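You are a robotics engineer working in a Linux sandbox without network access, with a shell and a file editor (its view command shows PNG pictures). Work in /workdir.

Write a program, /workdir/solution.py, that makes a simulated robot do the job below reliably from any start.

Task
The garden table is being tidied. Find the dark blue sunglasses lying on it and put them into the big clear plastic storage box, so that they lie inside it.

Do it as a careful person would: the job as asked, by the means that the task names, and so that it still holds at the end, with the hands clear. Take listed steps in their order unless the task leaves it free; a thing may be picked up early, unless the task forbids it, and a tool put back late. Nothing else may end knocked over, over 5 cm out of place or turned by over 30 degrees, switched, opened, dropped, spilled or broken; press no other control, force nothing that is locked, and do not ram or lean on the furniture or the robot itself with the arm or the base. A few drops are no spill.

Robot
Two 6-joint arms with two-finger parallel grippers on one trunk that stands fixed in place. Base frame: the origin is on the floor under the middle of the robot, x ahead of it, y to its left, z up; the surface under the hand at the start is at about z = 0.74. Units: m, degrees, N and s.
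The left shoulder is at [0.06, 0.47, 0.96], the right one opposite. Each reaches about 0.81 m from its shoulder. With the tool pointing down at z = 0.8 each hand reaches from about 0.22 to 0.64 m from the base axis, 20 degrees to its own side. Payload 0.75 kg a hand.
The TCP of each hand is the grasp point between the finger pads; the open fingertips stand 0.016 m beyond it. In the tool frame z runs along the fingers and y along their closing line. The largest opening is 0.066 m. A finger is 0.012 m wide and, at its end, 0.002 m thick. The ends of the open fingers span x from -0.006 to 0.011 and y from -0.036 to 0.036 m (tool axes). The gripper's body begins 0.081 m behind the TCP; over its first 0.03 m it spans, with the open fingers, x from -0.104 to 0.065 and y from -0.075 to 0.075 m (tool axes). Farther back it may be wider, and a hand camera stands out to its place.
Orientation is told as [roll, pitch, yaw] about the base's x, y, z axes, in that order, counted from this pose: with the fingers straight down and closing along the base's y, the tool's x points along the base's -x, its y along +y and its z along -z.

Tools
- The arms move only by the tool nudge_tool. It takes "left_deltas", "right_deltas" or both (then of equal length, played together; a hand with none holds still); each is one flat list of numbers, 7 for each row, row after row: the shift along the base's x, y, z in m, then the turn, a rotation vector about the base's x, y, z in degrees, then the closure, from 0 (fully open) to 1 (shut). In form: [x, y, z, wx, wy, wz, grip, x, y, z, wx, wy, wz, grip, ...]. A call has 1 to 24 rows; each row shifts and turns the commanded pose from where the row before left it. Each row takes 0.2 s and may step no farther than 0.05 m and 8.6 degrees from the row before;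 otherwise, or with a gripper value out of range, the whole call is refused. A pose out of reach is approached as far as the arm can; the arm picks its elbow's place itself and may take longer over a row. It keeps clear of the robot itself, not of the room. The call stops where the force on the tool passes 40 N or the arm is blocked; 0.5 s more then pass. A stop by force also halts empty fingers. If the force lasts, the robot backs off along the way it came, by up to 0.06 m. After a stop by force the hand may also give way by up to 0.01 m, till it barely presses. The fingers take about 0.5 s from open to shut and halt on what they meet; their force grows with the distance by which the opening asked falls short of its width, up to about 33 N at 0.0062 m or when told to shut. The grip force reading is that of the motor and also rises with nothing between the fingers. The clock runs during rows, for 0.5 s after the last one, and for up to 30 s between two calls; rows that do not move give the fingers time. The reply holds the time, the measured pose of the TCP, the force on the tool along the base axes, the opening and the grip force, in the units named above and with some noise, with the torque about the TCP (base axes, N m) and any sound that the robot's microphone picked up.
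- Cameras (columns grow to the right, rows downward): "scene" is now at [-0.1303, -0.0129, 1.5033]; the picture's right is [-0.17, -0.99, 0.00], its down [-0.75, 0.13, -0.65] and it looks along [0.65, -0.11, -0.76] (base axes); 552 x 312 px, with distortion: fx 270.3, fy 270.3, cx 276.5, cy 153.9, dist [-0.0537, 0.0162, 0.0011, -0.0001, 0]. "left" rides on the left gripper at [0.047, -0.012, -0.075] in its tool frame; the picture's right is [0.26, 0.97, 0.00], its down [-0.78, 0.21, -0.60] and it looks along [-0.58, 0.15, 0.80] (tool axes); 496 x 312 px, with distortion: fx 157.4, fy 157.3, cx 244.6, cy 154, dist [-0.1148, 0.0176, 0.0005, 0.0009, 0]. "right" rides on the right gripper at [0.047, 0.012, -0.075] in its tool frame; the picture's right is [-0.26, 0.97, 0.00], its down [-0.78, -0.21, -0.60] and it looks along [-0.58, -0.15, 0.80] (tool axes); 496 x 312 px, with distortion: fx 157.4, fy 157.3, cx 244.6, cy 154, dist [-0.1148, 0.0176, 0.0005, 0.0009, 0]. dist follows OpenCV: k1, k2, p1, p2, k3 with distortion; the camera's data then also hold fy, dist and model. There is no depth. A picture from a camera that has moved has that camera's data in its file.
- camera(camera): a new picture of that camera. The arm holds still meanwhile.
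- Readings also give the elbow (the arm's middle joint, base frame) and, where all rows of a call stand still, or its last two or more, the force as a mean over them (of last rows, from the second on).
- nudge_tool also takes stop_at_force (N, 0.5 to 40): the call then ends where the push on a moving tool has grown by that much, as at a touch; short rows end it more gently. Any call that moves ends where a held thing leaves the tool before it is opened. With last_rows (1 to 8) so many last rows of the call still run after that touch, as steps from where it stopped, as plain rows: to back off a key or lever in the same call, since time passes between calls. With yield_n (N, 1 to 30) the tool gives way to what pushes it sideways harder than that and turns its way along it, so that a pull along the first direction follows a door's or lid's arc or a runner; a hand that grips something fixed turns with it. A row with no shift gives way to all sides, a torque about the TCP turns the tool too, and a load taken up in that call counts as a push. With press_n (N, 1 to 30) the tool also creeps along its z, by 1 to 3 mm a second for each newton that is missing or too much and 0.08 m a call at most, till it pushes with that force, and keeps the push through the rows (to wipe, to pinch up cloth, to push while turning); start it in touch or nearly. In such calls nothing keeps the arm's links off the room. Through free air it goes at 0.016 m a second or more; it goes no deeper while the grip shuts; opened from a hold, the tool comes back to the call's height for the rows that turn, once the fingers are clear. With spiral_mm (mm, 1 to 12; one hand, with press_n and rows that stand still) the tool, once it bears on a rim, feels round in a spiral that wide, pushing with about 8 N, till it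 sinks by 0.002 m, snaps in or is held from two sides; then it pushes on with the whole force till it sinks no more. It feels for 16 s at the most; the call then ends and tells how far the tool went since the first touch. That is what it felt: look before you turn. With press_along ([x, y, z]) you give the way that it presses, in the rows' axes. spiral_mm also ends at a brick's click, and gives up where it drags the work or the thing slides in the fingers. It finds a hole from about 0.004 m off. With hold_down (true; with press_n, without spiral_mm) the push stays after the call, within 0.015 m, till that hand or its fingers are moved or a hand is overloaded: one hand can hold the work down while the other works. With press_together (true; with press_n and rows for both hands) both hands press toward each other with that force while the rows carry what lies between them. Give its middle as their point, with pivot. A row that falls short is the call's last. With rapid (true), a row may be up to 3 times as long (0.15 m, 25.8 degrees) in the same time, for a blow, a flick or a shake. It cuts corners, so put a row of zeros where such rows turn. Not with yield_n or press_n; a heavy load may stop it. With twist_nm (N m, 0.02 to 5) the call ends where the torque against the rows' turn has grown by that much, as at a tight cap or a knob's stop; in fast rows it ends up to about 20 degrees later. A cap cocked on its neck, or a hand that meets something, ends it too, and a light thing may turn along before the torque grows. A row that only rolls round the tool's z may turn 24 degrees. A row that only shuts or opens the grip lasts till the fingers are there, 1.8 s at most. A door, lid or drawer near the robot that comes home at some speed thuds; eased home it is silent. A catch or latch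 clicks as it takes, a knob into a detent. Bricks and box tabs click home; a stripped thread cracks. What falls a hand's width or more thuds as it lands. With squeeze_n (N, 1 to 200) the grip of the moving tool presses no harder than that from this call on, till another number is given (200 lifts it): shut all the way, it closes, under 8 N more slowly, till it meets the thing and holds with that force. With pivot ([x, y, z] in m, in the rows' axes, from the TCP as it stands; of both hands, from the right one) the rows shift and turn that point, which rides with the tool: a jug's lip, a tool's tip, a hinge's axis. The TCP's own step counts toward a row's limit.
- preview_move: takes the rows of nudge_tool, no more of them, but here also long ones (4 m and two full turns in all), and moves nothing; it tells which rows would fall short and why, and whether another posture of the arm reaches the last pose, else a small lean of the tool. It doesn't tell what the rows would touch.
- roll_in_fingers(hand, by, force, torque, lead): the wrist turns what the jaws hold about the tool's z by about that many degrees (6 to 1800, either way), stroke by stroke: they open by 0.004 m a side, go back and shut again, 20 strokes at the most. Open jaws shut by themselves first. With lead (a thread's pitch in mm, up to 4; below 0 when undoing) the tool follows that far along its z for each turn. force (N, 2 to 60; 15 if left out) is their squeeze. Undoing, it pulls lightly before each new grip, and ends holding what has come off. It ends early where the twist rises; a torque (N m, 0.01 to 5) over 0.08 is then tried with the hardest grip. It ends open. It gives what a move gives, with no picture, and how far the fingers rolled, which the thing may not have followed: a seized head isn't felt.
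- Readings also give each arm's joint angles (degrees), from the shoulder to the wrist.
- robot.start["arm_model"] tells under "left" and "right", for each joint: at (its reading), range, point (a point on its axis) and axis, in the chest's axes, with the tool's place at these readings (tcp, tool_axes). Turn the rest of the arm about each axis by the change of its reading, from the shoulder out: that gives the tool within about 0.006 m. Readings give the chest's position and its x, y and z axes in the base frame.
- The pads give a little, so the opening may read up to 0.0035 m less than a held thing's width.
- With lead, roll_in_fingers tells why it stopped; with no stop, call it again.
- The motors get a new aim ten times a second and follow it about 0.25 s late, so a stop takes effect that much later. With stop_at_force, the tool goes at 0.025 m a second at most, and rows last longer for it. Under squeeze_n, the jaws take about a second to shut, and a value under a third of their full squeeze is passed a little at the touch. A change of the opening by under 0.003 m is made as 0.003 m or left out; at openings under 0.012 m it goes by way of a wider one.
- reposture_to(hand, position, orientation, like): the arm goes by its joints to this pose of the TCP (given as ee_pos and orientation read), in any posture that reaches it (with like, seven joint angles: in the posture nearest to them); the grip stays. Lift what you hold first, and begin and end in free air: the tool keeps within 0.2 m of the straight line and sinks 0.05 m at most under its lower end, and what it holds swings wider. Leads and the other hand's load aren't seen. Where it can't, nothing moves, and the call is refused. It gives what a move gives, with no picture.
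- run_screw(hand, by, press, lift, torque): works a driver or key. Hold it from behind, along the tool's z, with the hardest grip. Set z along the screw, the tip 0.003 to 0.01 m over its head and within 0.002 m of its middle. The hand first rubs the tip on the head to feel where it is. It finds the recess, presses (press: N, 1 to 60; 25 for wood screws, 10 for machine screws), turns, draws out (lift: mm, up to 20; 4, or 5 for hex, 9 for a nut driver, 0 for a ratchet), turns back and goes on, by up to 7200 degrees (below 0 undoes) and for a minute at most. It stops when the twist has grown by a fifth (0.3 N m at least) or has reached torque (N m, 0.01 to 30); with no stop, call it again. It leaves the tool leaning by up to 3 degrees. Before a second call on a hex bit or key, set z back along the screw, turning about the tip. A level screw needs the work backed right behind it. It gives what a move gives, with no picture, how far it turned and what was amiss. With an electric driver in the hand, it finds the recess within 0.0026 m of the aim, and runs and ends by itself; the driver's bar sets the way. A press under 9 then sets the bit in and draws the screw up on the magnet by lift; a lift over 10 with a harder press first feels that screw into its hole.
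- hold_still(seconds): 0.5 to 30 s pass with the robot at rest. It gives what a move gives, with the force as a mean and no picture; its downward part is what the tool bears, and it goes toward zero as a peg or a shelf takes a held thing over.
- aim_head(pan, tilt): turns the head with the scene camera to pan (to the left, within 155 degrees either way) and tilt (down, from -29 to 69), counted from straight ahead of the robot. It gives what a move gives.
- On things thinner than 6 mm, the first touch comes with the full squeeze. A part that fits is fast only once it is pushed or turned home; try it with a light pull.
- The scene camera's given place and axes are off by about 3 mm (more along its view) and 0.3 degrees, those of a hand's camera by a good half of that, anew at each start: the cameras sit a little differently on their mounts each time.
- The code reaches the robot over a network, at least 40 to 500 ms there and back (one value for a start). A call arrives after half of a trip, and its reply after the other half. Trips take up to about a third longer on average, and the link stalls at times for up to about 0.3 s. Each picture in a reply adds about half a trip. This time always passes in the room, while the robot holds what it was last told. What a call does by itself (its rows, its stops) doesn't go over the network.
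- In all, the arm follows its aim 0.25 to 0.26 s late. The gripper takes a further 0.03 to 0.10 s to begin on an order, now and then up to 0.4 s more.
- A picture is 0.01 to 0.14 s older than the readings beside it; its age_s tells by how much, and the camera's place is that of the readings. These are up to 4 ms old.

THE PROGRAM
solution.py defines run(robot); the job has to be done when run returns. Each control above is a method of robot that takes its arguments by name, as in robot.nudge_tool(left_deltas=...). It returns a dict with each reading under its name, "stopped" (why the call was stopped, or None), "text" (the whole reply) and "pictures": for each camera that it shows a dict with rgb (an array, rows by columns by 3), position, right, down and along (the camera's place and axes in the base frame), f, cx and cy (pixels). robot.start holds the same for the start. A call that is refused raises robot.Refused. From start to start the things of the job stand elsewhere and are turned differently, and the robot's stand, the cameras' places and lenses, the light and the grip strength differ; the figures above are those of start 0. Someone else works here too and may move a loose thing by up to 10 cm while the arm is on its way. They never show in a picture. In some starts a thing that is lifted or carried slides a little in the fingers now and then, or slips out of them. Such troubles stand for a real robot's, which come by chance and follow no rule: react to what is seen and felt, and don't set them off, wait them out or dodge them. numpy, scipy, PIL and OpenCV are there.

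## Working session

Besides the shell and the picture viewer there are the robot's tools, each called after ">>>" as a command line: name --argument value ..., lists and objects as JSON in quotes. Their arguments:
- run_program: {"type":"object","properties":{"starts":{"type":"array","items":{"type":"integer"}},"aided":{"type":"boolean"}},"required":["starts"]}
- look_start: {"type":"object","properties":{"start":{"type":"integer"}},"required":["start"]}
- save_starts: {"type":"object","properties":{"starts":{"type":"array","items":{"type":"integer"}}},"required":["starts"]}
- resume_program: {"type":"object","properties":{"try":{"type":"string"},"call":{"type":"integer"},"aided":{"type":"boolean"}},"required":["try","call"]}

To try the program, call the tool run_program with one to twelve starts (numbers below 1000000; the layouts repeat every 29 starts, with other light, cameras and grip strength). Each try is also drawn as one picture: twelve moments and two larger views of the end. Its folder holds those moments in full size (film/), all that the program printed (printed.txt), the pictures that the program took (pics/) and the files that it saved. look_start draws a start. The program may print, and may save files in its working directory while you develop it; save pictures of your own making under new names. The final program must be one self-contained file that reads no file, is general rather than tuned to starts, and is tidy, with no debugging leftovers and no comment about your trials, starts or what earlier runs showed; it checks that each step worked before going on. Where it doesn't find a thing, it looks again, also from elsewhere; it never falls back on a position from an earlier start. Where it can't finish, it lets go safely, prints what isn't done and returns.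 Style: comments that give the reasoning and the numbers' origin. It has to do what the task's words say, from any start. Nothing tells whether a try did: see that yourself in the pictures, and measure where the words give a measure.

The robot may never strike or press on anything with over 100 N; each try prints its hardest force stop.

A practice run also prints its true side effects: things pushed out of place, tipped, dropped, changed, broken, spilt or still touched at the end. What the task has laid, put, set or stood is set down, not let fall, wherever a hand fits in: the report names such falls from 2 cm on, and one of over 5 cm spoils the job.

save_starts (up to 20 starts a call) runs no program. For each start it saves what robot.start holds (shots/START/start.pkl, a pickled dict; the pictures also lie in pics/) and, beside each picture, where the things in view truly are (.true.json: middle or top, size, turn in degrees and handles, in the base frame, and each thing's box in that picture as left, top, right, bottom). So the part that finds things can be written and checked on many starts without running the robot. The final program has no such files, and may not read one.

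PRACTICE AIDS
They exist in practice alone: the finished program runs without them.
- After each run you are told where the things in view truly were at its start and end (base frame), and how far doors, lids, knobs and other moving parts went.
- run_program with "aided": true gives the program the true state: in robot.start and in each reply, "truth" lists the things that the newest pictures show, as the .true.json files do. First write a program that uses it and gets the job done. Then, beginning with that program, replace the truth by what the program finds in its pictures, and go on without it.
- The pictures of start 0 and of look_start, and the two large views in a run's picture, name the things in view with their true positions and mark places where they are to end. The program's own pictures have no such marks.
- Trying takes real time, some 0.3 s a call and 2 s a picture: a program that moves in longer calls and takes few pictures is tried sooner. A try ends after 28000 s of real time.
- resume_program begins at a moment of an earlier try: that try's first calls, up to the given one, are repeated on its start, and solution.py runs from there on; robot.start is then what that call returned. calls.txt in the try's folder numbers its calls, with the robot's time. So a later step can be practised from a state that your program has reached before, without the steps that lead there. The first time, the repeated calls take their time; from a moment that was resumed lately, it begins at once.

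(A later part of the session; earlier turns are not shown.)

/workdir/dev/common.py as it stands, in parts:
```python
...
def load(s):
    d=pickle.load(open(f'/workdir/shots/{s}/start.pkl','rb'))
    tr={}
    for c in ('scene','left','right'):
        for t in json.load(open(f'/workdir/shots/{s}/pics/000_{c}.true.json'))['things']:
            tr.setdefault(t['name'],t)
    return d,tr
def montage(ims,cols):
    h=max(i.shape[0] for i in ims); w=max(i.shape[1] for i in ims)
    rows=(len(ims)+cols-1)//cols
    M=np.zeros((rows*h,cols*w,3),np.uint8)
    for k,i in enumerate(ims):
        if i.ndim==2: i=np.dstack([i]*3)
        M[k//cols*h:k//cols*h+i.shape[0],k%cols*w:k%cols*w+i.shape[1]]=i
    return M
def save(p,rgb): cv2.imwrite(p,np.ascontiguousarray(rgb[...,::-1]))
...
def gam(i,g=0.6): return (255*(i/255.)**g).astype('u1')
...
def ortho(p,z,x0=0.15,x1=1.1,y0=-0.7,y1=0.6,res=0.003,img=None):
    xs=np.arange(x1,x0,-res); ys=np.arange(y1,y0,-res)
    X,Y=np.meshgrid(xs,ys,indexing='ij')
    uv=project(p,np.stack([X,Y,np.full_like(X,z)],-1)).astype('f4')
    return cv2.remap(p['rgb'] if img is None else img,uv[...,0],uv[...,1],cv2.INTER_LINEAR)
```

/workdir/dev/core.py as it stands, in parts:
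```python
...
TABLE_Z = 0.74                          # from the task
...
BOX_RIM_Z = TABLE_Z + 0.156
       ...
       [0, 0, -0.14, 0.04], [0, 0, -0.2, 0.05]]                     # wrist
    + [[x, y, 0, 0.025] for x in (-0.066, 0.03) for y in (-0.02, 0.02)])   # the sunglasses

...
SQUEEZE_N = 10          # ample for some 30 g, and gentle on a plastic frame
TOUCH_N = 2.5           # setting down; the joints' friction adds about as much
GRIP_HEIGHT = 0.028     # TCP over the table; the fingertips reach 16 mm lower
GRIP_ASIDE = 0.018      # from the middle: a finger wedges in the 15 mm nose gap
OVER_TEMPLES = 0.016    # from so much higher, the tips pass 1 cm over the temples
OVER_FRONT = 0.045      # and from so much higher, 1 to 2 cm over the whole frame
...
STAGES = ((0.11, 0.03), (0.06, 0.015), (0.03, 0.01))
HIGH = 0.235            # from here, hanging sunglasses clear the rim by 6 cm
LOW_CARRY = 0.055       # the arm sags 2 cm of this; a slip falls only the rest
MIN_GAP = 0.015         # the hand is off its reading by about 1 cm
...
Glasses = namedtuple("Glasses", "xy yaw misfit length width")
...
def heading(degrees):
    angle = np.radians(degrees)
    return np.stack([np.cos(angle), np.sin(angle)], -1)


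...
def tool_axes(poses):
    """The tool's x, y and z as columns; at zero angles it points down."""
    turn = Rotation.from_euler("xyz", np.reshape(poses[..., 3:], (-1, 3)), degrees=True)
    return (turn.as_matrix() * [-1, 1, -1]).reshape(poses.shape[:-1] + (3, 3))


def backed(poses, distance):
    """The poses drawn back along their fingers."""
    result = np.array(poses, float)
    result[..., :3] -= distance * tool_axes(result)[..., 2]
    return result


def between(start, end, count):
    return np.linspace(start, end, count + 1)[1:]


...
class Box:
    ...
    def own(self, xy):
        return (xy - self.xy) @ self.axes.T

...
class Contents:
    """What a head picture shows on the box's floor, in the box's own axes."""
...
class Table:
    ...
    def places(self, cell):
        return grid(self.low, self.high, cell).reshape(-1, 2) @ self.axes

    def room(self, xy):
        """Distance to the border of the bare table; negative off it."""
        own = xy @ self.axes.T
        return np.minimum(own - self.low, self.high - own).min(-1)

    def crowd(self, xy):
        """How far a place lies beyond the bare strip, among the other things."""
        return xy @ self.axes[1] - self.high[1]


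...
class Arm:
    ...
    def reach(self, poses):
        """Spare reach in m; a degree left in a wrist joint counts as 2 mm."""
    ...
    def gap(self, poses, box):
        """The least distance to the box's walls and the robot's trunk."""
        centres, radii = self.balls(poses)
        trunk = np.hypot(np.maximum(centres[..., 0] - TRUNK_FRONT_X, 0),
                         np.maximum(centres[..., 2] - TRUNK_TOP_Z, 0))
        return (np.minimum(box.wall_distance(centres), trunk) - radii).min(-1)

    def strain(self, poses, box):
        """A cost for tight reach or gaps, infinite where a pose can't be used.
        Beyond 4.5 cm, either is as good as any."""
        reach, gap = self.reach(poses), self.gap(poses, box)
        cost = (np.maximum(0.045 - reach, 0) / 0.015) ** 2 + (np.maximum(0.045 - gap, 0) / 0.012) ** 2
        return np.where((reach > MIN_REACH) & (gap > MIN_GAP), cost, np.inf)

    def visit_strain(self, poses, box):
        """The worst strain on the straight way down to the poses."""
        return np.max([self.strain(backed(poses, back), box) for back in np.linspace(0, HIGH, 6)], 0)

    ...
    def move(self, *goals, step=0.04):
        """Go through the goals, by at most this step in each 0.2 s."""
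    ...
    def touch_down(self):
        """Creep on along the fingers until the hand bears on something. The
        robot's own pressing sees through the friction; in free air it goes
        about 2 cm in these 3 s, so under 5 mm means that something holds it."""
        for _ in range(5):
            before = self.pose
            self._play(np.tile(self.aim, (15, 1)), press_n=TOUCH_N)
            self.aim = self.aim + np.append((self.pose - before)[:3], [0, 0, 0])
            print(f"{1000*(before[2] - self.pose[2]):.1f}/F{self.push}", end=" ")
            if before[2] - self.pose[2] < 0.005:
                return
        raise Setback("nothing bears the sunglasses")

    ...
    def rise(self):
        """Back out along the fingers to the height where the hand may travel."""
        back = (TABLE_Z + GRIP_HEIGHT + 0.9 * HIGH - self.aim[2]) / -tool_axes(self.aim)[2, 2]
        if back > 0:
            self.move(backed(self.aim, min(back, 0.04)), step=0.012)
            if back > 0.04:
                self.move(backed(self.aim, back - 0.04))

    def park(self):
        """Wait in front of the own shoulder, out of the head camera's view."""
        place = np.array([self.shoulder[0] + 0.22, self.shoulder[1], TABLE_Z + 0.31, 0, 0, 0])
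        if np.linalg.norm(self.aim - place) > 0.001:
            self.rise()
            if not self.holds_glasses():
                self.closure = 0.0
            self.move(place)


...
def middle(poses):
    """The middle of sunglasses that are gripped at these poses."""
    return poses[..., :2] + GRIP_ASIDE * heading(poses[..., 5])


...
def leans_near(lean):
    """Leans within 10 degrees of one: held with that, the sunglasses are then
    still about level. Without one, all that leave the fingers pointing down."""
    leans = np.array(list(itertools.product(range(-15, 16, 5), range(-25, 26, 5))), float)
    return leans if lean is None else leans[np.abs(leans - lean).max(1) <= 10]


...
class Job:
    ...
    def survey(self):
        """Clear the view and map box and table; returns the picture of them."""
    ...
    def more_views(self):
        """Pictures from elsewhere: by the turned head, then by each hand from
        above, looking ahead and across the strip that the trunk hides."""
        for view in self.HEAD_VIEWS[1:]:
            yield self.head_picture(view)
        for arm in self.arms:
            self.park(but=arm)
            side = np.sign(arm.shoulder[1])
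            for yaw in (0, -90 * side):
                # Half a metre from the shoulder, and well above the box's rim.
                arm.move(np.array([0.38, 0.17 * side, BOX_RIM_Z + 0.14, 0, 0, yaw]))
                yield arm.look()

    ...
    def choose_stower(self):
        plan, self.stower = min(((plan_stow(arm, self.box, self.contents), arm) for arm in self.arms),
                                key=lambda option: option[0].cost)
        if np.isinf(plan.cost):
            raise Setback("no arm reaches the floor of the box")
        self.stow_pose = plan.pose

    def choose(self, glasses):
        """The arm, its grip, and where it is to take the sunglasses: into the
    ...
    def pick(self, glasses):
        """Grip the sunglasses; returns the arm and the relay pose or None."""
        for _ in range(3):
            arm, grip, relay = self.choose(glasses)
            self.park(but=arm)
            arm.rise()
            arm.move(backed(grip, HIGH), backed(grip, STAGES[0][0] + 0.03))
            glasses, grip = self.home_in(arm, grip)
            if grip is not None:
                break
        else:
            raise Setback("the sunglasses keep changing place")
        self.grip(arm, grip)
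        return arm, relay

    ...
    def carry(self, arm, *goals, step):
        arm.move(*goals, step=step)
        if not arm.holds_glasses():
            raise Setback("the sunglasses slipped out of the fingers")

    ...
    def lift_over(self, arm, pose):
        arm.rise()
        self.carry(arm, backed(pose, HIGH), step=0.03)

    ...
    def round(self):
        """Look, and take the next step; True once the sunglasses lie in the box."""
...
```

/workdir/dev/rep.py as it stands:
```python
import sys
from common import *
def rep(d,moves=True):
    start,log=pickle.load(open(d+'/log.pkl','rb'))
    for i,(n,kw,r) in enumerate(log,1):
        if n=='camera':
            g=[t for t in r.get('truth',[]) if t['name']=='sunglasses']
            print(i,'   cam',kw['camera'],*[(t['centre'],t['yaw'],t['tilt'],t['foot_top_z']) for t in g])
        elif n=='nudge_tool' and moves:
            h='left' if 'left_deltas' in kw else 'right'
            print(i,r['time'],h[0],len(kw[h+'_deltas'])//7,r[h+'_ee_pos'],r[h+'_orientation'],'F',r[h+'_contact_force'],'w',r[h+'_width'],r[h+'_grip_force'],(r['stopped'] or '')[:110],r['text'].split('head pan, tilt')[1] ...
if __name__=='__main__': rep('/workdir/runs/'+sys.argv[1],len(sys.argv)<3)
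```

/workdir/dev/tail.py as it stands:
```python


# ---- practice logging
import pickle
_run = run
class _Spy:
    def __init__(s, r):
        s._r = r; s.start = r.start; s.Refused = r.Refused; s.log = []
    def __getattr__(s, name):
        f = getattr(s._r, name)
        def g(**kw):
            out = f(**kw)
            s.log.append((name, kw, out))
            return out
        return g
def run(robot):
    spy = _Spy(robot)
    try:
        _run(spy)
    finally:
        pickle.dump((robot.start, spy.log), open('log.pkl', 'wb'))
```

```bash
cd /workdir && python dev/rep.py 021_start73 | cut -c1-170 | sed -n 52,66p; python dev/rep.py 021_start75 | cut -c1-170 | sed -n 46,56p;  python dev/rep.py 021_start72 | cut -c1-170 | sed -n 56,68p; python - <<'E'
import pickle,numpy as np
for d,i in (('021_start73',60),('021_start75',52)):
    start,log=pickle.load(open(f'/workdir/runs/{d}/log.pkl','rb'))
    print(np.reshape(log[i-1][1]['left_deltas'],(-1,7)).round(3)[[0,-1]], log[i-1][2]['text'][-300:])
E
```

```text
53 89.3 l 1 [0.3007, -0.0525, 0.7834] [-1.6, -10.0, -90.0] F [-5.3, 10.6, 3.4] w 0.0235 0.0  []
54    cam left ([0.288, -0.082, 0.76], 95.0, 1, [0.739, 0.78])
55 90.6 l 2 [0.2999, -0.0521, 0.7682] [-1.8, -9.5, -89.9] F [-9.3, 18.2, 5.1] w 0.0235 0.0  []
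56 93.1 l 1 [0.3, -0.0543, 0.7682] [-1.7, -9.8, -89.9] F [-3.4, 7.6, 3.1] w 0.0054 10.9  []
57    cam left ([0.277, -0.081, 0.76], 90.0, 0, [0.74, 0.781])
58 96.1 l 4 [0.2972, -0.0459, 0.7858] [-2.6, -8.3, -90.0] F [10.0, -20.6, -7.5] w 0.0057 8.7  []
59 97.8 l 5 [0.2994, -0.0219, 0.9564] [-2.9, -8.0, -89.8] F [-0.8, -0.1, -7.8] w 0.0057 9.6  []
60 100.4 l 9 [0.4993, 0.1441, 1.0099] [-1.2, -9.5, -36.9] F [-17.0, 10.6, -5.6] w 0.0057 8.6  []
61    cam scene ([0.496, 0.116, 0.986], 144.0, 43, [0.924, 1.047])
62 103.1 l 3 [0.5167, 0.1714, 0.9878] [-2.0, -12.6, -51.5] F [23.9, -14.0, 4.6] w 0.0057 8.8  []
63    cam scene ([0.508, 0.145, 0.964], 129.0, 40, [0.904, 1.024])
64    cam left ([0.508, 0.145, 0.964], 129.0, 40, [0.904, 1.024])
65 106.1 l 7 [0.5372, 0.1479, 0.8796] [-1.3, -15.0, -51.7] F [3.1, -0.9, 4.7] w 0.0057 8.8  []
66 107.8 l 5 [0.5447, 0.1374, 0.8135] [-1.6, -14.5, -51.6] F [-17.2, 12.4, 4.6] w 0.0059 9.3  []
67 111.5 l 15 [0.5497, 0.1302, 0.7826] [-1.5, -14.5, -51.7] F [-17.5, 11.8, 6.7] w 0.0054 8.3  []
47 68.4 l 2 [0.2899, -0.0717, 0.7686] [-1.3, -9.3, -89.9] F [-6.9, 16.3, 4.3] w 0.0233 0.1  []
48 70.5 l 1 [0.2902, -0.0747, 0.7686] [-1.3, -9.7, -89.7] F [-0.9, 3.2, 3.0] w 0.0053 11.1  []
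49    cam left ([0.273, -0.09, 0.762], 93.0, 5, [0.74, 0.784])
50 72.8 l 4 [0.2877, -0.0658, 0.7845] [-2.3, -8.1, -89.6] F [12.7, -28.2, -7.8] w 0.0053 11.1  []
51 74.5 l 5 [0.2892, -0.0386, 0.9544] [-2.8, -7.5, -90.2] F [-2.4, 2.9, -9.9] w 0.0058 9.9  []
52 77.0 l 10 [0.492, 0.1499, 1.0108] [-1.1, -9.4, -37.2] F [-22.8, 16.8, -10.5] w 0.0058 10.1  []
53    cam scene ([0.488, 0.129, 0.987], 141.0, 46, [0.922, 1.052])
54    cam left ([0.489, 0.13, 0.987], 141.0, 46, [0.922, 1.052])
55 79.6 l 7 [0.5136, 0.1366, 0.8833] [-0.9, -9.9, -36.5] F [2.8, -2.7, 6.2] w 0.0058 9.7  []
56 81.3 l 5 [0.5212, 0.1316, 0.8203] [-0.8, -10.0, -36.6] F [-1.9, 1.6, 6.8] w 0.0058 9.7  []
57 84.8 l 15 [0.5218, 0.1315, 0.7921] [-0.8, -9.3, -36.6] F [-19.5, 14.0, 4.8] w 0.0055 9.4  []
57 94.4 l 5 [0.5247, 0.1233, 0.8122] [3.5, -9.2, -51.1] F [-16.6, 12.2, 2.6] w 0.0054 10.4  []
58 98.1 l 15 [0.5306, 0.1199, 0.7794] [3.5, -9.3, -51.0] F [-17.8, 12.7, 4.3] w 0.0054 10.1  []
59 101.7 l 15 [0.5338, 0.1175, 0.776] [3.6, -9.9, -51.1] F [-13.4, 9.6, 7.6] w 0.0054 10.4  []
60    cam left ([0.559, 0.111, 0.773], -54.0, 7, [0.75, 0.795])
61 103.1 l 1 [0.5329, 0.1188, 0.7716] [3.6, -9.5, -51.2] F [-13.3, 10.6, 4.2] w 0.0133 0.1  []
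62 104.1 l 1 [0.533, 0.1191, 0.7715] [3.7, -9.4, -51.2] F [-13.8, 9.9, 4.2] w 0.0203 0.0  []
63 105.0 l 1 [0.5338, 0.1192, 0.7709] [3.8, -9.4, -51.3] F [-17.8, 14.2, 4.3] w 0.0284 0.1  []
64 105.9 l 1 [0.5351, 0.1191, 0.7712] [3.8, -9.7, -51.2] F [-3.9, 3.0, 3.4] w 0.0355 0.0  []
65 107.4 l 4 [0.525, 0.1254, 0.7914] [3.3, -8.0, -51.1] F [20.6, -14.2, -7.9] w 0.0355 0.0  []
66 108.8 l 3 [0.5231, 0.1219, 0.8163] [1.8, -6.8, -51.0] F [8.1, -6.4, -7.4] w 0.0355 0.0  []
67 111.1 l 1 [0.5249, 0.1205, 0.8199] [1.9, -7.3, -51.1] F [0.7, -0.6, -6.6] w 0.0 0.0  []
68 112.0 l 1 [0.5249, 0.1205, 0.8199] [1.9, -7.3, -51.1] F [1.3, -0.7, -6.4] w 0.0 0.0  []
69 113.5 l 4 [0.5208, 0.1242, 0.8586] [1.9, -7.3, -51.0] F [12.4, -8.7, -5.7] w 0.0 0.0  []
[[ 2.200e-02  1.800e-02  3.000e-03  0.000e+00  0.000e+00  5.926e+00
   1.000e+00]
 [ 2.200e-02  1.800e-02  3.000e-03 -0.000e+00 -0.000e+00  5.926e+00
   1.000e+00]] 0.1
right_joint angles: [-1.7, -26.3, 0.0, 117.4, 0.9, 89.2, -1.8]
right_elbow: [-0.0191, -0.4678, 1.2549]
left joints allow a turn about the tool's z of: [170.0, -170.0]
chest position: [0.0001, 0.0, 0.9598]
chest axes: [[1.0, 0.0, 0.0], [0.0, 1.0, 0.0], [0.0, 0.0, 1.0]]
head pan, tilt: [0.0, 46.9]
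[[ 2.000e-02  1.900e-02  3.000e-03  0.000e+00 -0.000e+00  5.345e+00
   1.000e+00]
 [ 2.000e-02  1.900e-02  3.000e-03 -0.000e+00 -0.000e+00  5.345e+00
   1.000e+00]]  0.1
right_joint angles: [-1.9, -26.5, 0.0, 117.6, 0.9, 89.5, -1.8]
right_elbow: [-0.021, -0.4669, 1.2551]
left joints allow a turn about the tool's z of: [170.0, -170.0]
chest position: [0.0, 0.0001, 0.9599]
chest axes: [[1.0, 0.0, 0.0], [0.0, 1.0, 0.0], [0.0, 0.0, 1.0]]
head pan, tilt: [0.0, 47.1]
```

```bash
cd /workdir && python - <<'E'
import pickle,numpy as np,glob
for d in sorted(glob.glob('runs/021*')+glob.glob('runs/017*')):
    start,log=pickle.load(open(f'{d}/log.pkl','rb'))
    out=[]
    for i,(n,kw,r) in enumerate(log,1):
        if n!='nudge_tool': continue
        h='left' if 'left_deltas' in kw else 'right'
        g=[t for t in r.get('truth',[]) if t['name']=='sunglasses']
        if kw[h+'_deltas'][-1]==1 and r[h+'_width']>0.001:
            out.append(f"{h[0] if 'squeeze_n' in kw else ''}{g[0]['tilt'] if g else '?'}/{round(1000*(r[h+'_ee_pos'][2]-g[0]['foot_top_z'][0])) if g else ''}")
    print(d[5:],*out)
E
python dev/rep.py 021_start73 | cut -c1-170 | sed -n 67,72p
```

```text
017_start45 r1/29 3/30 2/30 3/32 3/32 3/32 1/28 1/28 l3/29 3/30 4/30 4/33 4/31 4/32 4/30 4/30
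017_start46 r3/27 10/45 18/57 17/56 13/51 4/38 2/34 l2/30 3/30 3/36 2/36 3/39 3/38 2/37 0/34
017_start48 r1/28 3/28 2/31 1/32 1/30 1/31 1/30 1/30 l7/34 8/35 8/36 9/39 9/39 9/39 7/35 6/33
017_start58 r1/27 2/30 5/33 6/33 5/33 1/26 1/26 l1/29 1/29 1/30 7/41 10/44 9/44 2/32 2/32
017_start59 r4/27 21/56 26/65 23/62 23/61 10/45 1/32 1/32 l2/29 2/30 2/31 7/38 6/38 8/40 4/34 2/29
017_start61 r1/28 1/29 14/53 14/52 8/44 0/34 0/34 l1/28 1/29 2/30 4/32 7/34 6/33 6/33 0/27 0/27
017_start62 r1/29 3/32 1/31 1/30 1/30 0/29 0/29 l8/30 7/31 7/31 8/32 8/30 7/30 7/31 7/30
017_start63 r1/26 2/27 2/31 2/31 2/31 1/29 1/29 l0/28 1/29 2/30 5/34 6/34 6/34 2/30 0/28
017_start64 r2/29 4/30 4/36 1/31 1/30 1/31 0/29 0/29 l0/29 1/29 5/35 6/38 6/39 6/39 2/32 2/32
017_start65 r1/28 2/30 1/29 1/28 1/28 0/27 0/27 l0/28 1/29 1/30 4/32 6/35 6/34 5/33 0/28
021_start62 r1/29 3/31 1/30 1/30 0/29 0/29 0/29 l5/29 3/30 3/30 1/30 2/31 1/31 1/30 1/30
021_start67 r0/28 2/29 5/33 6/33 5/33 5/33 2/29 2/29 l5/29 4/30 4/30 5/30 5/31 5/30 5/30 5/29
021_start68 r0/30 5/37 19/64 19/64 11/53 2/36 2/36 l3/27 4/28 4/28 4/27 4/28 4/28 4/29 4/26
021_start69 r2/30 1/31 1/30 3/31 3/31 1/29 1/29 l2/30 1/30 2/31 2/31 3/31 2/31 2/30 2/29
021_start70 r1/29 1/30 1/30 2/30 2/30 0/28 0/28 l1/30 2/32 2/33 1/31 2/31 1/30 1/30 0/29
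021_start71 r2/33 1/33 5/37 6/39 6/40 4/35 3/35 l1/29 2/30 2/31 2/31 2/31 1/30 1/31 1/30
021_start72 r1/28 3/28 1/28 1/28 1/28 1/28 1/27 1/27 l8/28 7/30 8/29 8/26 8/27 7/27 7/27 7/26
021_start73 r3/28 18/60 21/66 21/66 15/57 4/41 2/35 2/35 l0/28 7/46 47/90 43/86 40/84 38/81 23/66 0/33 0/33
021_start74 r2/30 4/32 42/85 25/68 16/57 11/50 3/38 0/35 l2/30 5/33 6/37 4/35 4/34 4/36 4/34 1/32
021_start75 r2/27 4/28 4/32 3/32 3/31 1/27 1/27 l5/29 5/28 48/87 46/89 46/88 29/73 8/43 4/33 4/33
68 115.1 l 15 [0.5512, 0.1291, 0.7826] [-1.5, -14.8, -51.7] F [-17.0, 11.9, 8.5] w 0.0054 8.3  []
69    cam left ([0.547, 0.097, 0.77], 129.0, 0, [0.75, 0.79])
70 117.3 l 1 [0.5513, 0.1291, 0.7825] [-1.5, -14.8, -51.7] F [12.4, -9.0, -0.3] w 0.0124 0.1  []
71 119.0 l 1 [0.5514, 0.129, 0.7826] [-1.4, -14.9, -51.7] F [13.3, -7.8, 0.8] w 0.0205 0.1  []
72 120.5 l 1 [0.5515, 0.1289, 0.7826] [-1.4, -14.9, -51.7] F [12.2, -8.1, 1.2] w 0.0275 0.1  []
73 122.0 l 1 [0.5516, 0.1289, 0.7826] [-1.4, -14.9, -51.7] F [12.4, -8.4, 1.1] w 0.0354 0.1  []
```

```bash
cd /workdir && cat > dev/sq.py <<'E'
import numpy as np, pickle
def run(robot):
    h='left'
    def go(rows,**k):
        r=robot.nudge_tool(**{h+'_deltas':rows},**k)
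        g=[t for t in r.get('truth',[]) if t['name']=='sunglasses']
        print(r['time'],r[h+'_ee_pos'][2],'w',r[h+'_width'],r[h+'_grip_force'],r['stopped'],*[(t['tilt'],round(1000*(r[h+'_ee_pos'][2]-t['foot_top_z'][0]))) for t in g]); return r
    go([0,0,0,0,0,0,1],squeeze_n=SQ)
    go([0,0.0017,0.0098,0,0,0,1]*4)
    for k in range(5): go([0,0.006,0.036,0,0,0,1])
    go([0,0,0,0,0,0,1]*10)
    go([0,0.01,0.01,0,0,5,1]*5)
    go([0,-0.01,-0.01,0,0,-5,1]*5)
E
(cat dev/sq.py; echo SQ=10) > solution.py
```

```text
(no output)
```

>>> resume_program --try "021_start73" --call 55 --aided true

```text
start 73: the program ran to its end; ended at 106 s after 10 calls; force stops 0; side effects: sunglasses is still touched; picture: runs/022_start73/film.png
truly, at the start (base frame, m): sunglasses middle [0.537, -0.362, 0.76], turned 136.0 degrees; clear storage box middle [0.609, 0.159, 0.821], turned 129.0 degrees; screwdriver middle [0.704, -0.158, 0.867], turned 135.0 degrees; screwdriver middle [0.714, -0.187, 0.867], turned 138.0 degrees; rechargeable table lamp middle [0.721, -0.038, 0.983], turned 135.0 degrees
truly, at the end (base frame, m): sunglasses middle [0.279, -0.038, 0.96], turned 92.0 degrees; clear storage box middle [0.609, 0.159, 0.821], turned 129.0 degrees; screwdriver middle [0.704, -0.158, 0.867], turned 135.0 degrees; rechargeable table lamp middle [0.721, -0.038, 0.983], turned 135.0 degrees; screwdriver middle [0.714, -0.187, 0.867], turned 138.0 degrees
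93.0 0.7681 w 0.0054 10.4 None (0, 28)
95.0 0.7856 w 0.0057 8.2 None (7, 47)
95.9 0.8229 w 0.0062 1.3 None (43, 87)
96.8 0.8547 w 0.0062 0.0 None (46, 91)
97.7 0.8926 w 0.0057 9.1 None (46, 91)
98.6 0.9275 w 0.0057 9.0 None (46, 91)
99.5 0.9638 w 0.0057 9.6 None (46, 91)
102.1 0.9646 w 0.0057 9.5 None (46, 91)
103.8 1.0227 w 0.0057 9.3 None (45, 89)
105.5 0.987 w 0.0057 8.8 None (44, 89)
```

>>> resume_program --try "021_start75" --call 47 --aided true

```text
start 75: the program ran to its end; ended at 81 s after 10 calls; force stops 0; side effects: sunglasses is still touched; picture: runs/023_start75/film.png
truly, at the start (base frame, m): sunglasses middle [0.402, -0.258, 0.76], turned 162.0 degrees; clear storage box middle [0.609, 0.159, 0.821], turned 129.0 degrees; screwdriver middle [0.704, -0.158, 0.867], turned 135.0 degrees; screwdriver middle [0.714, -0.187, 0.867], turned 138.0 degrees; rechargeable table lamp middle [0.721, -0.038, 0.983], turned 135.0 degrees; screwdriver middle [0.736, -0.145, 0.867], turned 137.0 degrees; screwdriver middle [0.745, -0.175, 0.867], turned 134.0 degrees
truly, at the end (base frame, m): sunglasses middle [0.272, -0.05, 0.971], turned 91.0 degrees; clear storage box middle [0.609, 0.159, 0.821], turned 129.0 degrees; screwdriver middle [0.704, -0.158, 0.867], turned 135.0 degrees; rechargeable table lamp middle [0.721, -0.038, 0.983], turned 135.0 degrees
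70.6 0.7686 w 0.0053 10.3 None (5, 29)
72.0 0.7844 w 0.0053 10.8 None (5, 29)
72.8 0.8212 w 0.0053 11.2 None (5, 29)
73.5 0.8525 w 0.006 0.7 None (7, 34)
74.2 0.8888 w 0.0058 10.7 None (29, 69)
75.0 0.9251 w 0.0055 10.6 None (29, 69)
75.8 0.9613 w 0.0055 10.3 None (29, 69)
78.3 0.9628 w 0.0055 10.3 None (29, 69)
79.8 1.0218 w 0.0055 9.9 None (29, 70)
81.4 0.9875 w 0.0055 10.6 None (27, 66)
```

```bash
cd /workdir && python - <<'E'
s=open('dev/core.py').read()
def rep(a,b,n=1):
    global s
    assert s.count(a)==n,(s.count(a),a)
    s=s.replace(a,b)
rep("for x in (-0.066, 0.03) for y in (-0.02, 0.02)])","for x in (-0.06, 0.036) for y in (-0.02, 0.02)])")
rep('''GRIP_ASIDE = 0.018      # from the middle: a finger wedges in the 15 mm nose gap
''','''GRIP_ASIDE = 0.012      # near the balance point, but off the nose gap: a finger wedges there
''')
rep('''HIGH = 0.235            # from here, hanging sunglasses clear the rim by 6 cm
''','''# Sunglasses that have swung round in the fingers hang 10 cm below the TCP, and
# a rising arm stays 2.5 cm under its aim. That leaves 2 cm over the rim.
TRAVEL_Z = BOX_RIM_Z + 0.145
''')
rep('''def between(start''','''def aloft(poses):
    """The poses drawn back along their fingers to the height of travel."""
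    return backed(poses, ((poses[..., 2] - TRAVEL_Z) / tool_axes(poses)[..., 2, 2])[..., None])


def between(start''')
rep("np.max([self.strain(backed(poses, back), box) for back in np.linspace(0, HIGH, 6)], 0)","self.strain(np.linspace(poses, aloft(poses), 7), box).max(0)")
rep('''        back = (TABLE_Z + GRIP_HEIGHT + 0.9 * HIGH - self.aim[2]) / -tool_axes(self.aim)[2, 2]
        if back > 0:
            self.move(backed(self.aim, min(back, 0.04)), step=0.012)
            if back > 0.04:
                self.move(backed(self.aim, back - 0.04))
''','''        if self.aim[2] < TABLE_Z + 0.1:
            self.move(backed(self.aim, 0.04), step=0.012)       # gently off the surface
        if self.aim[2] < TRAVEL_Z - 0.005:
            self.move(aloft(self.aim))
''')
rep("self.shoulder[1], TABLE_Z + 0.31, 0, 0, 0])","self.shoulder[1], TRAVEL_Z, 0, 0, 0])")
rep("arm.move(backed(grip, HIGH), backed","arm.move(aloft(grip), backed")
rep("self.carry(arm, backed(pose, HIGH), step=0.03)","self.carry(arm, aloft(pose), step=0.03)")
rep("0.17 * side, BOX_RIM_Z + 0.14, 0, 0, yaw]","0.17 * side, TRAVEL_Z, 0, 0, yaw]")
rep("TOUCH_N = 2.5           #","TOUCH_N = 3             #")
rep('''        robot's own pressing sees through the friction; in free air it goes
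        about 2 cm in these 3 s, so under 5 mm means that something holds it."""
        for _ in range(5):''','''        robot's own pressing sees through the joints' friction. In these 3 s it goes
        2 to 3 cm through free air, and 1 cm while it levels sunglasses that hang askew."""
        for _ in range(8):''')
rep("if before[2] - self.pose[2] < 0.005:","if before[2] - self.pose[2] < 0.002:")
open('dev/core.py','w').write(s)
E
cat dev/t1.py; grep -n HIGH dev/core.py
```

```text
from common import *
import core as K, time, types
ims=[]
for s,k,p,tr in scenes():
    if k: continue
    d,_=load(s%29 if s%29<20 else 0)
    job=K.Job(types.SimpleNamespace(start=d)); job.park=lambda **k:None; job.head_picture=lambda v:p
    t=time.time(); job.survey(); box=job.box
    g=job.find_on_table([p]); t1=time.time()-t
    arm,grip,relay=job.choose(g); t2=time.time()-t-t1
    L=job.stower; stow=job.stow_pose
    t=time.time(); st2=K.plan_stow(L,box,job.contents,stow[3:5]).pose; t3=time.time()-t
    off=tr['clear storage box']['centre'][0]-.609
    uv=lambda q:(((q[0]-off-.095)+(q[1]-off+.095))/1.414,((q[0]-off-.095)-(q[1]-off+.095))/1.414)
    T=job.table; C=np.array([[T.low[0],T.low[1]],[T.high[0],T.low[1]],[T.high[0],T.high[1]],[T.low[0],T.high[1]]])@T.axes
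    txt=f"{s} {arm.side} lean {grip[3:].round()} gap {arm.gap(grip,box):.3f} | "
    if relay is not None: txt+=f"relay uv {np.round(uv(relay),2)} yaw {relay[5]:.0f} gap {arm.gap(relay,box):.3f} | "
    print(txt+f"stow ab {((stow[:2]-box.xy)@box.axes.T).round(2)} {stow[3:].round()} {st2[3:].round()} gap {L.gap(st2,box):.3f} reach {L.reach(st2):.3f} t {t1:.1f} {t2:.1f} {t3:.1f}")
    im=gam(ortho(p,.74,x0=.2,x1=.9,y0=-.6,y1=.4,res=.003)); px=lambda q:(int((.4-q[1])/.003),int((.9-q[0])/.003))
    cv2.polylines(im,[np.array([px(c) for c in C])],True,(255,0,0))
    for q in job.contents[::3]: cv2.circle(im,px(q),0,(255,0,255))
    for a,q,col in ((arm,grip,(0,255,0)),(arm,relay,(255,255,0)),(L,st2,(0,120,0))):
        if q is None: continue
        C,r=a.balls(q)
        for c,rr in zip(C[6:14],r[6:14]): cv2.circle(im,px(c),int(rr/.003),col)
        f=K.footprint(q); cv2.polylines(im,[np.array([px(f[i]) for i in (0,1,5,4)])],True,(0,0,255))
    cv2.putText(im,'%d'%(s),(5,225),0,0.6,(255,255,0),2); ims.append(im)
save('../view/a.png',montage(ims,6))
```

```bash
cd /workdir/dev && cat > t1.py <<'E'
from common import *
import core as K, time, types, io, contextlib, sys
from multiprocessing import Pool
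import matplotlib; 
E
cat > t1.py <<'E'
from common import *
import core as K, time, types, io, contextlib, sys, glob
from multiprocessing import Pool
def setup(run):
    start,log=pickle.load(open(f'../runs/{run}/log.pkl','rb'))
    p=[r for n,kw,r in log if n=='camera'][0]['pictures']['scene']
    job=K.Job(types.SimpleNamespace(start=start)); job.park=lambda **k:None; job.head_picture=lambda v:p
    job.survey(); job.contents=K.Contents(p,job.box); job.choose_stower()
    return job,p
def one(run):
    job,p=setup(run); box=job.box; L=job.stower; st=job.stow_pose
    txt=f"{run} stow own {box.own(K.middle(st)).round(3)} {st[3:].round()} gap {L.gap(st,box):.3f} reach {L.reach(st):.3f} aloft reach {L.reach(K.aloft(st)):.3f}"
    im=gam(ortho(p,.74,x0=.1,x1=.95,y0=-.7,y1=.4,res=.002)); px=lambda q:(int((.4-q[1])/.002),int((.95-q[0])/.002))
    bad=0;n=0
    for xy in job.table.places(0.04)+np.array([0.02,0.02])@job.table.axes:
        if job.table.room(xy)<0 or xy[1]<-0.6 or xy[0]<0.17: continue
        for yaw in (0,45,90,135):
            g=K.Glasses(xy,yaw,0,0,0)
            try:
                with contextlib.redirect_stdout(io.StringIO()): arm,grip,relay=job.choose(g)
                col=(0,255,0) if relay is not None and arm.side=='right' else (0,255,255) if relay is None else (255,255,0)
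            except K.Setback: col=(255,0,0); bad+=1
            n+=1
            cv2.line(im,px(xy-0.015*K.heading(yaw)),px(xy+0.015*K.heading(yaw)),col,1)
    for s in range(20):
        d,tr=load(s)
        if abs(tr['clear storage box']['centre'][0]-box.xy[0])<0.015: cv2.circle(im,px(tr['sunglasses']['centre']),4,(255,0,255),-1)
    print(txt,bad,n); return im
if __name__=='__main__':
    with Pool(3) as P: ims=P.map(one,['021_start62','021_start69','017_start59'])
    save('../view/a.png',montage(ims,3))
E
nproc; time OMP_NUM_THREADS=1 python t1.py
```

```text
2
021_start62 stow own [-0.085  0.005] [  0. -10. -36.] gap 0.036 reach 0.058 aloft reach 0.033 84 476
017_start59 stow own [-0.085 -0.005] [  0. -15. -36.] gap 0.038 reach 0.050 aloft reach 0.048 121 528
real	3m51.361s
user	7m12.866s
sys	0m10.769s
```

View /workdir/view/a.png

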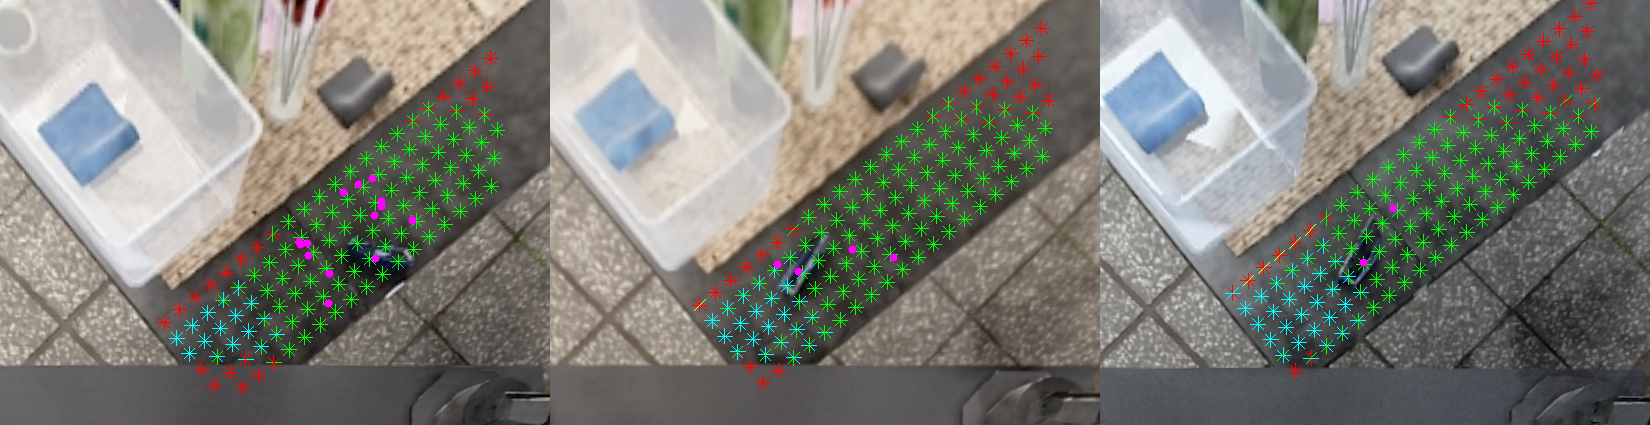

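```bash
cd /workdir/dev && cat > t8.py <<'E'
from common import *
import core as K, glob
rows=[]
for d in sorted(glob.glob('../runs/0*_start*')):
    try: start,log=pickle.load(open(d+'/log.pkl','rb'))
    except Exception: continue
    prev=None; off=None
    for i,(n,kw,r) in enumerate(log,1):
        T={t['name']:t for t in r.get('truth',[])}
        if 'clear storage box' in T and off is None: off=T['clear storage box']['centre'][0]-.609
        if 'sunglasses' in T:
            g=T['sunglasses']; c=np.array(g['centre'])
            if prev is not None and np.linalg.norm(c-prev)>0.03 and abs(c[2]-.76)<.002 and abs(prev[2]-.76)<.002 and r.get('left_width',.066)>.06 and r.get('right_width',.066)>.06 and i-pi<=2:
                rows.append((d[8:],i,off,prev[:2],c[:2],g['yaw']))
            prev=c; pi=i
start,log=pickle.load(open('../runs/021_start62/log.pkl','rb'))
p=[r for n,kw,r in log if n=='camera'][0]['pictures']['scene']
im=gam(ortho(p,.74,x0=.1,x1=.95,y0=-.7,y1=.4,res=.001)); px=lambda q:(int((.4-q[1])/.001),int((.95-q[0])/.001))
for d,i,off,a,b,yaw in rows:
    print(d,i,round(off,3),a,b,yaw,round(np.linalg.norm(a-b),3))
    cv2.arrowedLine(im,px(a-off),px(b-off),(255,255,0),1); cv2.line(im,px(b-off-.068*K.heading(yaw)),px(b-off+.068*K.heading(yaw)),(255,0,255),2)
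save('../view/a.png',im)
E
python t8.py
```

```text
008_start0 8 0.0 [ 0.546 -0.362] [ 0.532 -0.303] -46.0 0.061
008_start33 8 0.0 [ 0.433 -0.35 ] [ 0.483 -0.377] -110.0 0.057
009_start40 8 0.035 [ 0.407 -0.096] [ 0.344 -0.101] -32.0 0.063
012_start30 8 0.071 [ 0.425 -0.126] [ 0.49  -0.198] 149.0 0.097
012_start42 37 0.0 [ 0.293 -0.069] [ 0.261 -0.15 ] 99.0 0.087
012_start43 9 0.0 [ 0.458 -0.194] [ 0.439 -0.157] 132.0 0.042
012_start43 10 0.0 [ 0.439 -0.157] [ 0.421 -0.121] 133.0 0.04
017_start46 36 0.0 [ 0.291 -0.057] [ 0.323 -0.122] 91.0 0.072
017_start48 36 0.0 [ 0.342 -0.06 ] [ 0.253 -0.043] -73.0 0.091
017_start64 9 0.071 [ 0.532 -0.187] [ 0.506 -0.248] 153.0 0.066
017_start65 9 0.0 [ 0.566 -0.287] [ 0.508 -0.285] -24.0 0.058
021_start68 8 0.035 [ 0.436 -0.288] [ 0.513 -0.329] 58.0 0.087
021_start73 8 0.0 [ 0.537 -0.362] [ 0.505 -0.42 ] 134.0 0.066
021_start74 42 0.035 [ 0.353 -0.048] [ 0.313 -0.01 ] -92.0 0.055
```

View /workdir/view/a.png

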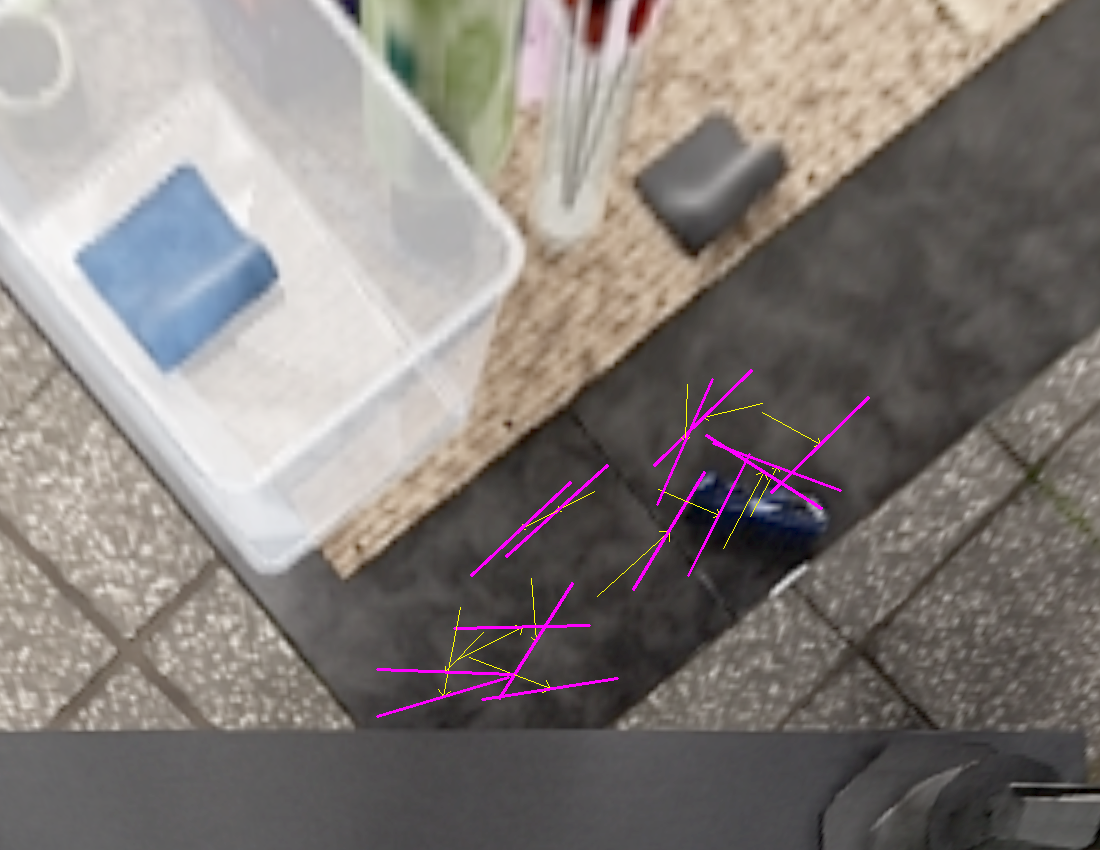

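```bash
cd /workdir/dev && sed -i 's/itertools.product(range(-15, 16, 5), range(-25, 26, 5))/itertools.product(range(-25, 26, 5), range(-35, 36, 5))/' core.py && python - <<'E'
s=open('t1.py').read()
s=s.replace("job.table.places(0.04)+np.array([0.02,0.02])@job.table.axes:","job.table.places(0.04)+np.array([0.02,0.035])@job.table.axes:")
s=s.replace("if job.table.room(xy)<0 or xy[1]<-0.6 or xy[0]<0.17: continue","if job.table.room(xy)<-0.03 or xy[1]<-0.6 or xy[0]<0.17 or not (job.table.crowd(xy)>-0.08 or xy[0]<0.26): continue")
s=s.replace("Pool(3)","Pool(2)").replace(",'017_start59'","")
s=s.replace("montage(ims,3)","up(montage(ims,2),1.6)")
open('t1.py','w').write(s)
E
time OMP_NUM_THREADS=1 python t1.py
```

```text
021_start69 stow own [-0.085 -0.005] [  0. -15. -37.] gap 0.038 reach 0.059 aloft reach 0.056 91 296
021_start62 stow own [-0.085  0.005] [  0. -10. -36.] gap 0.036 reach 0.058 aloft reach 0.033 71 212
real	1m22.111s
user	2m13.124s
sys	0m2.692s
```

View /workdir/view/a.png

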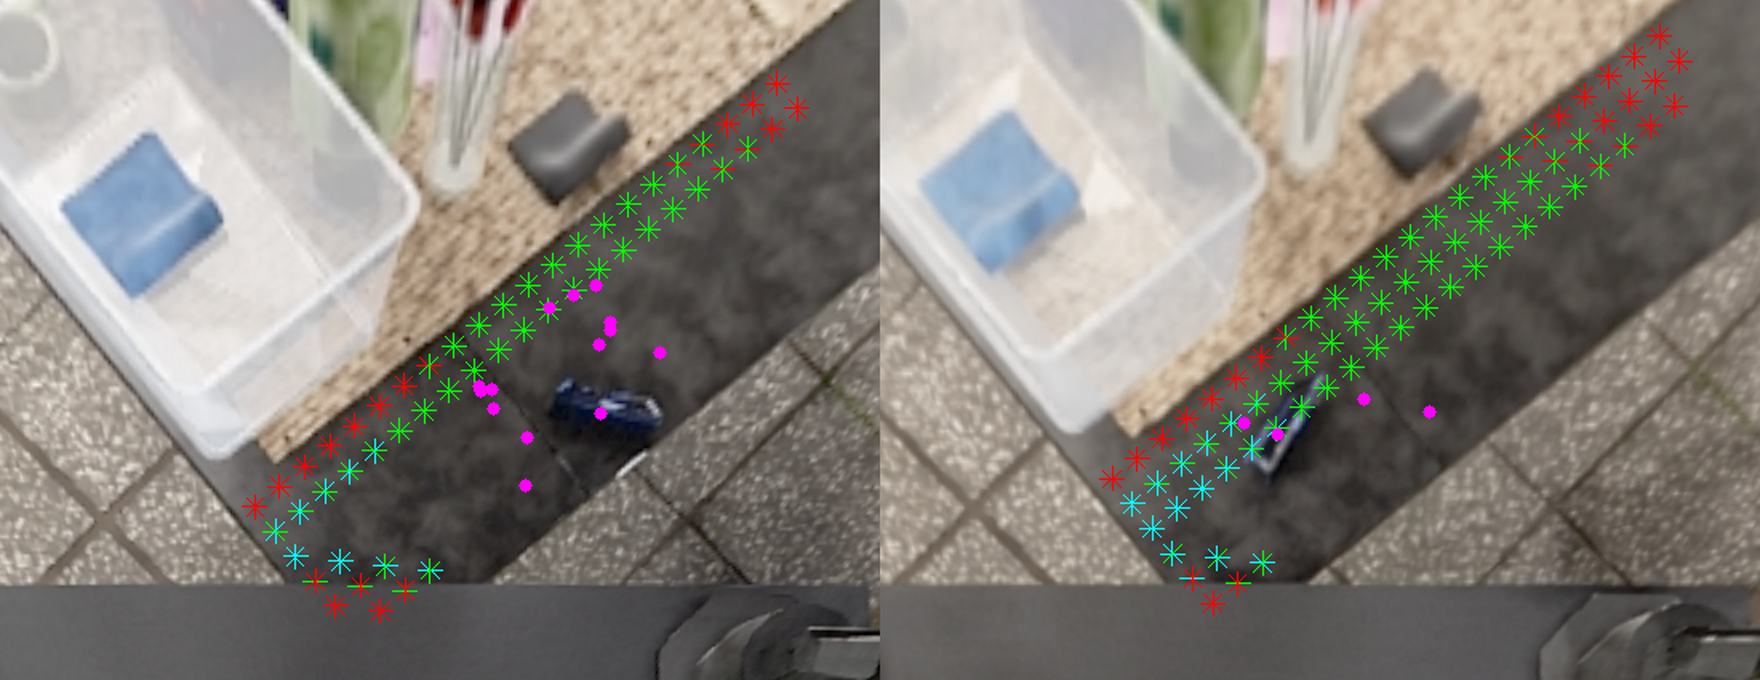

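```bash
cd /workdir && cat dev/core.py dev/tail.py > solution.py; python -c "import ast;ast.parse(open('solution.py').read())"
```

```text
(no output)
```

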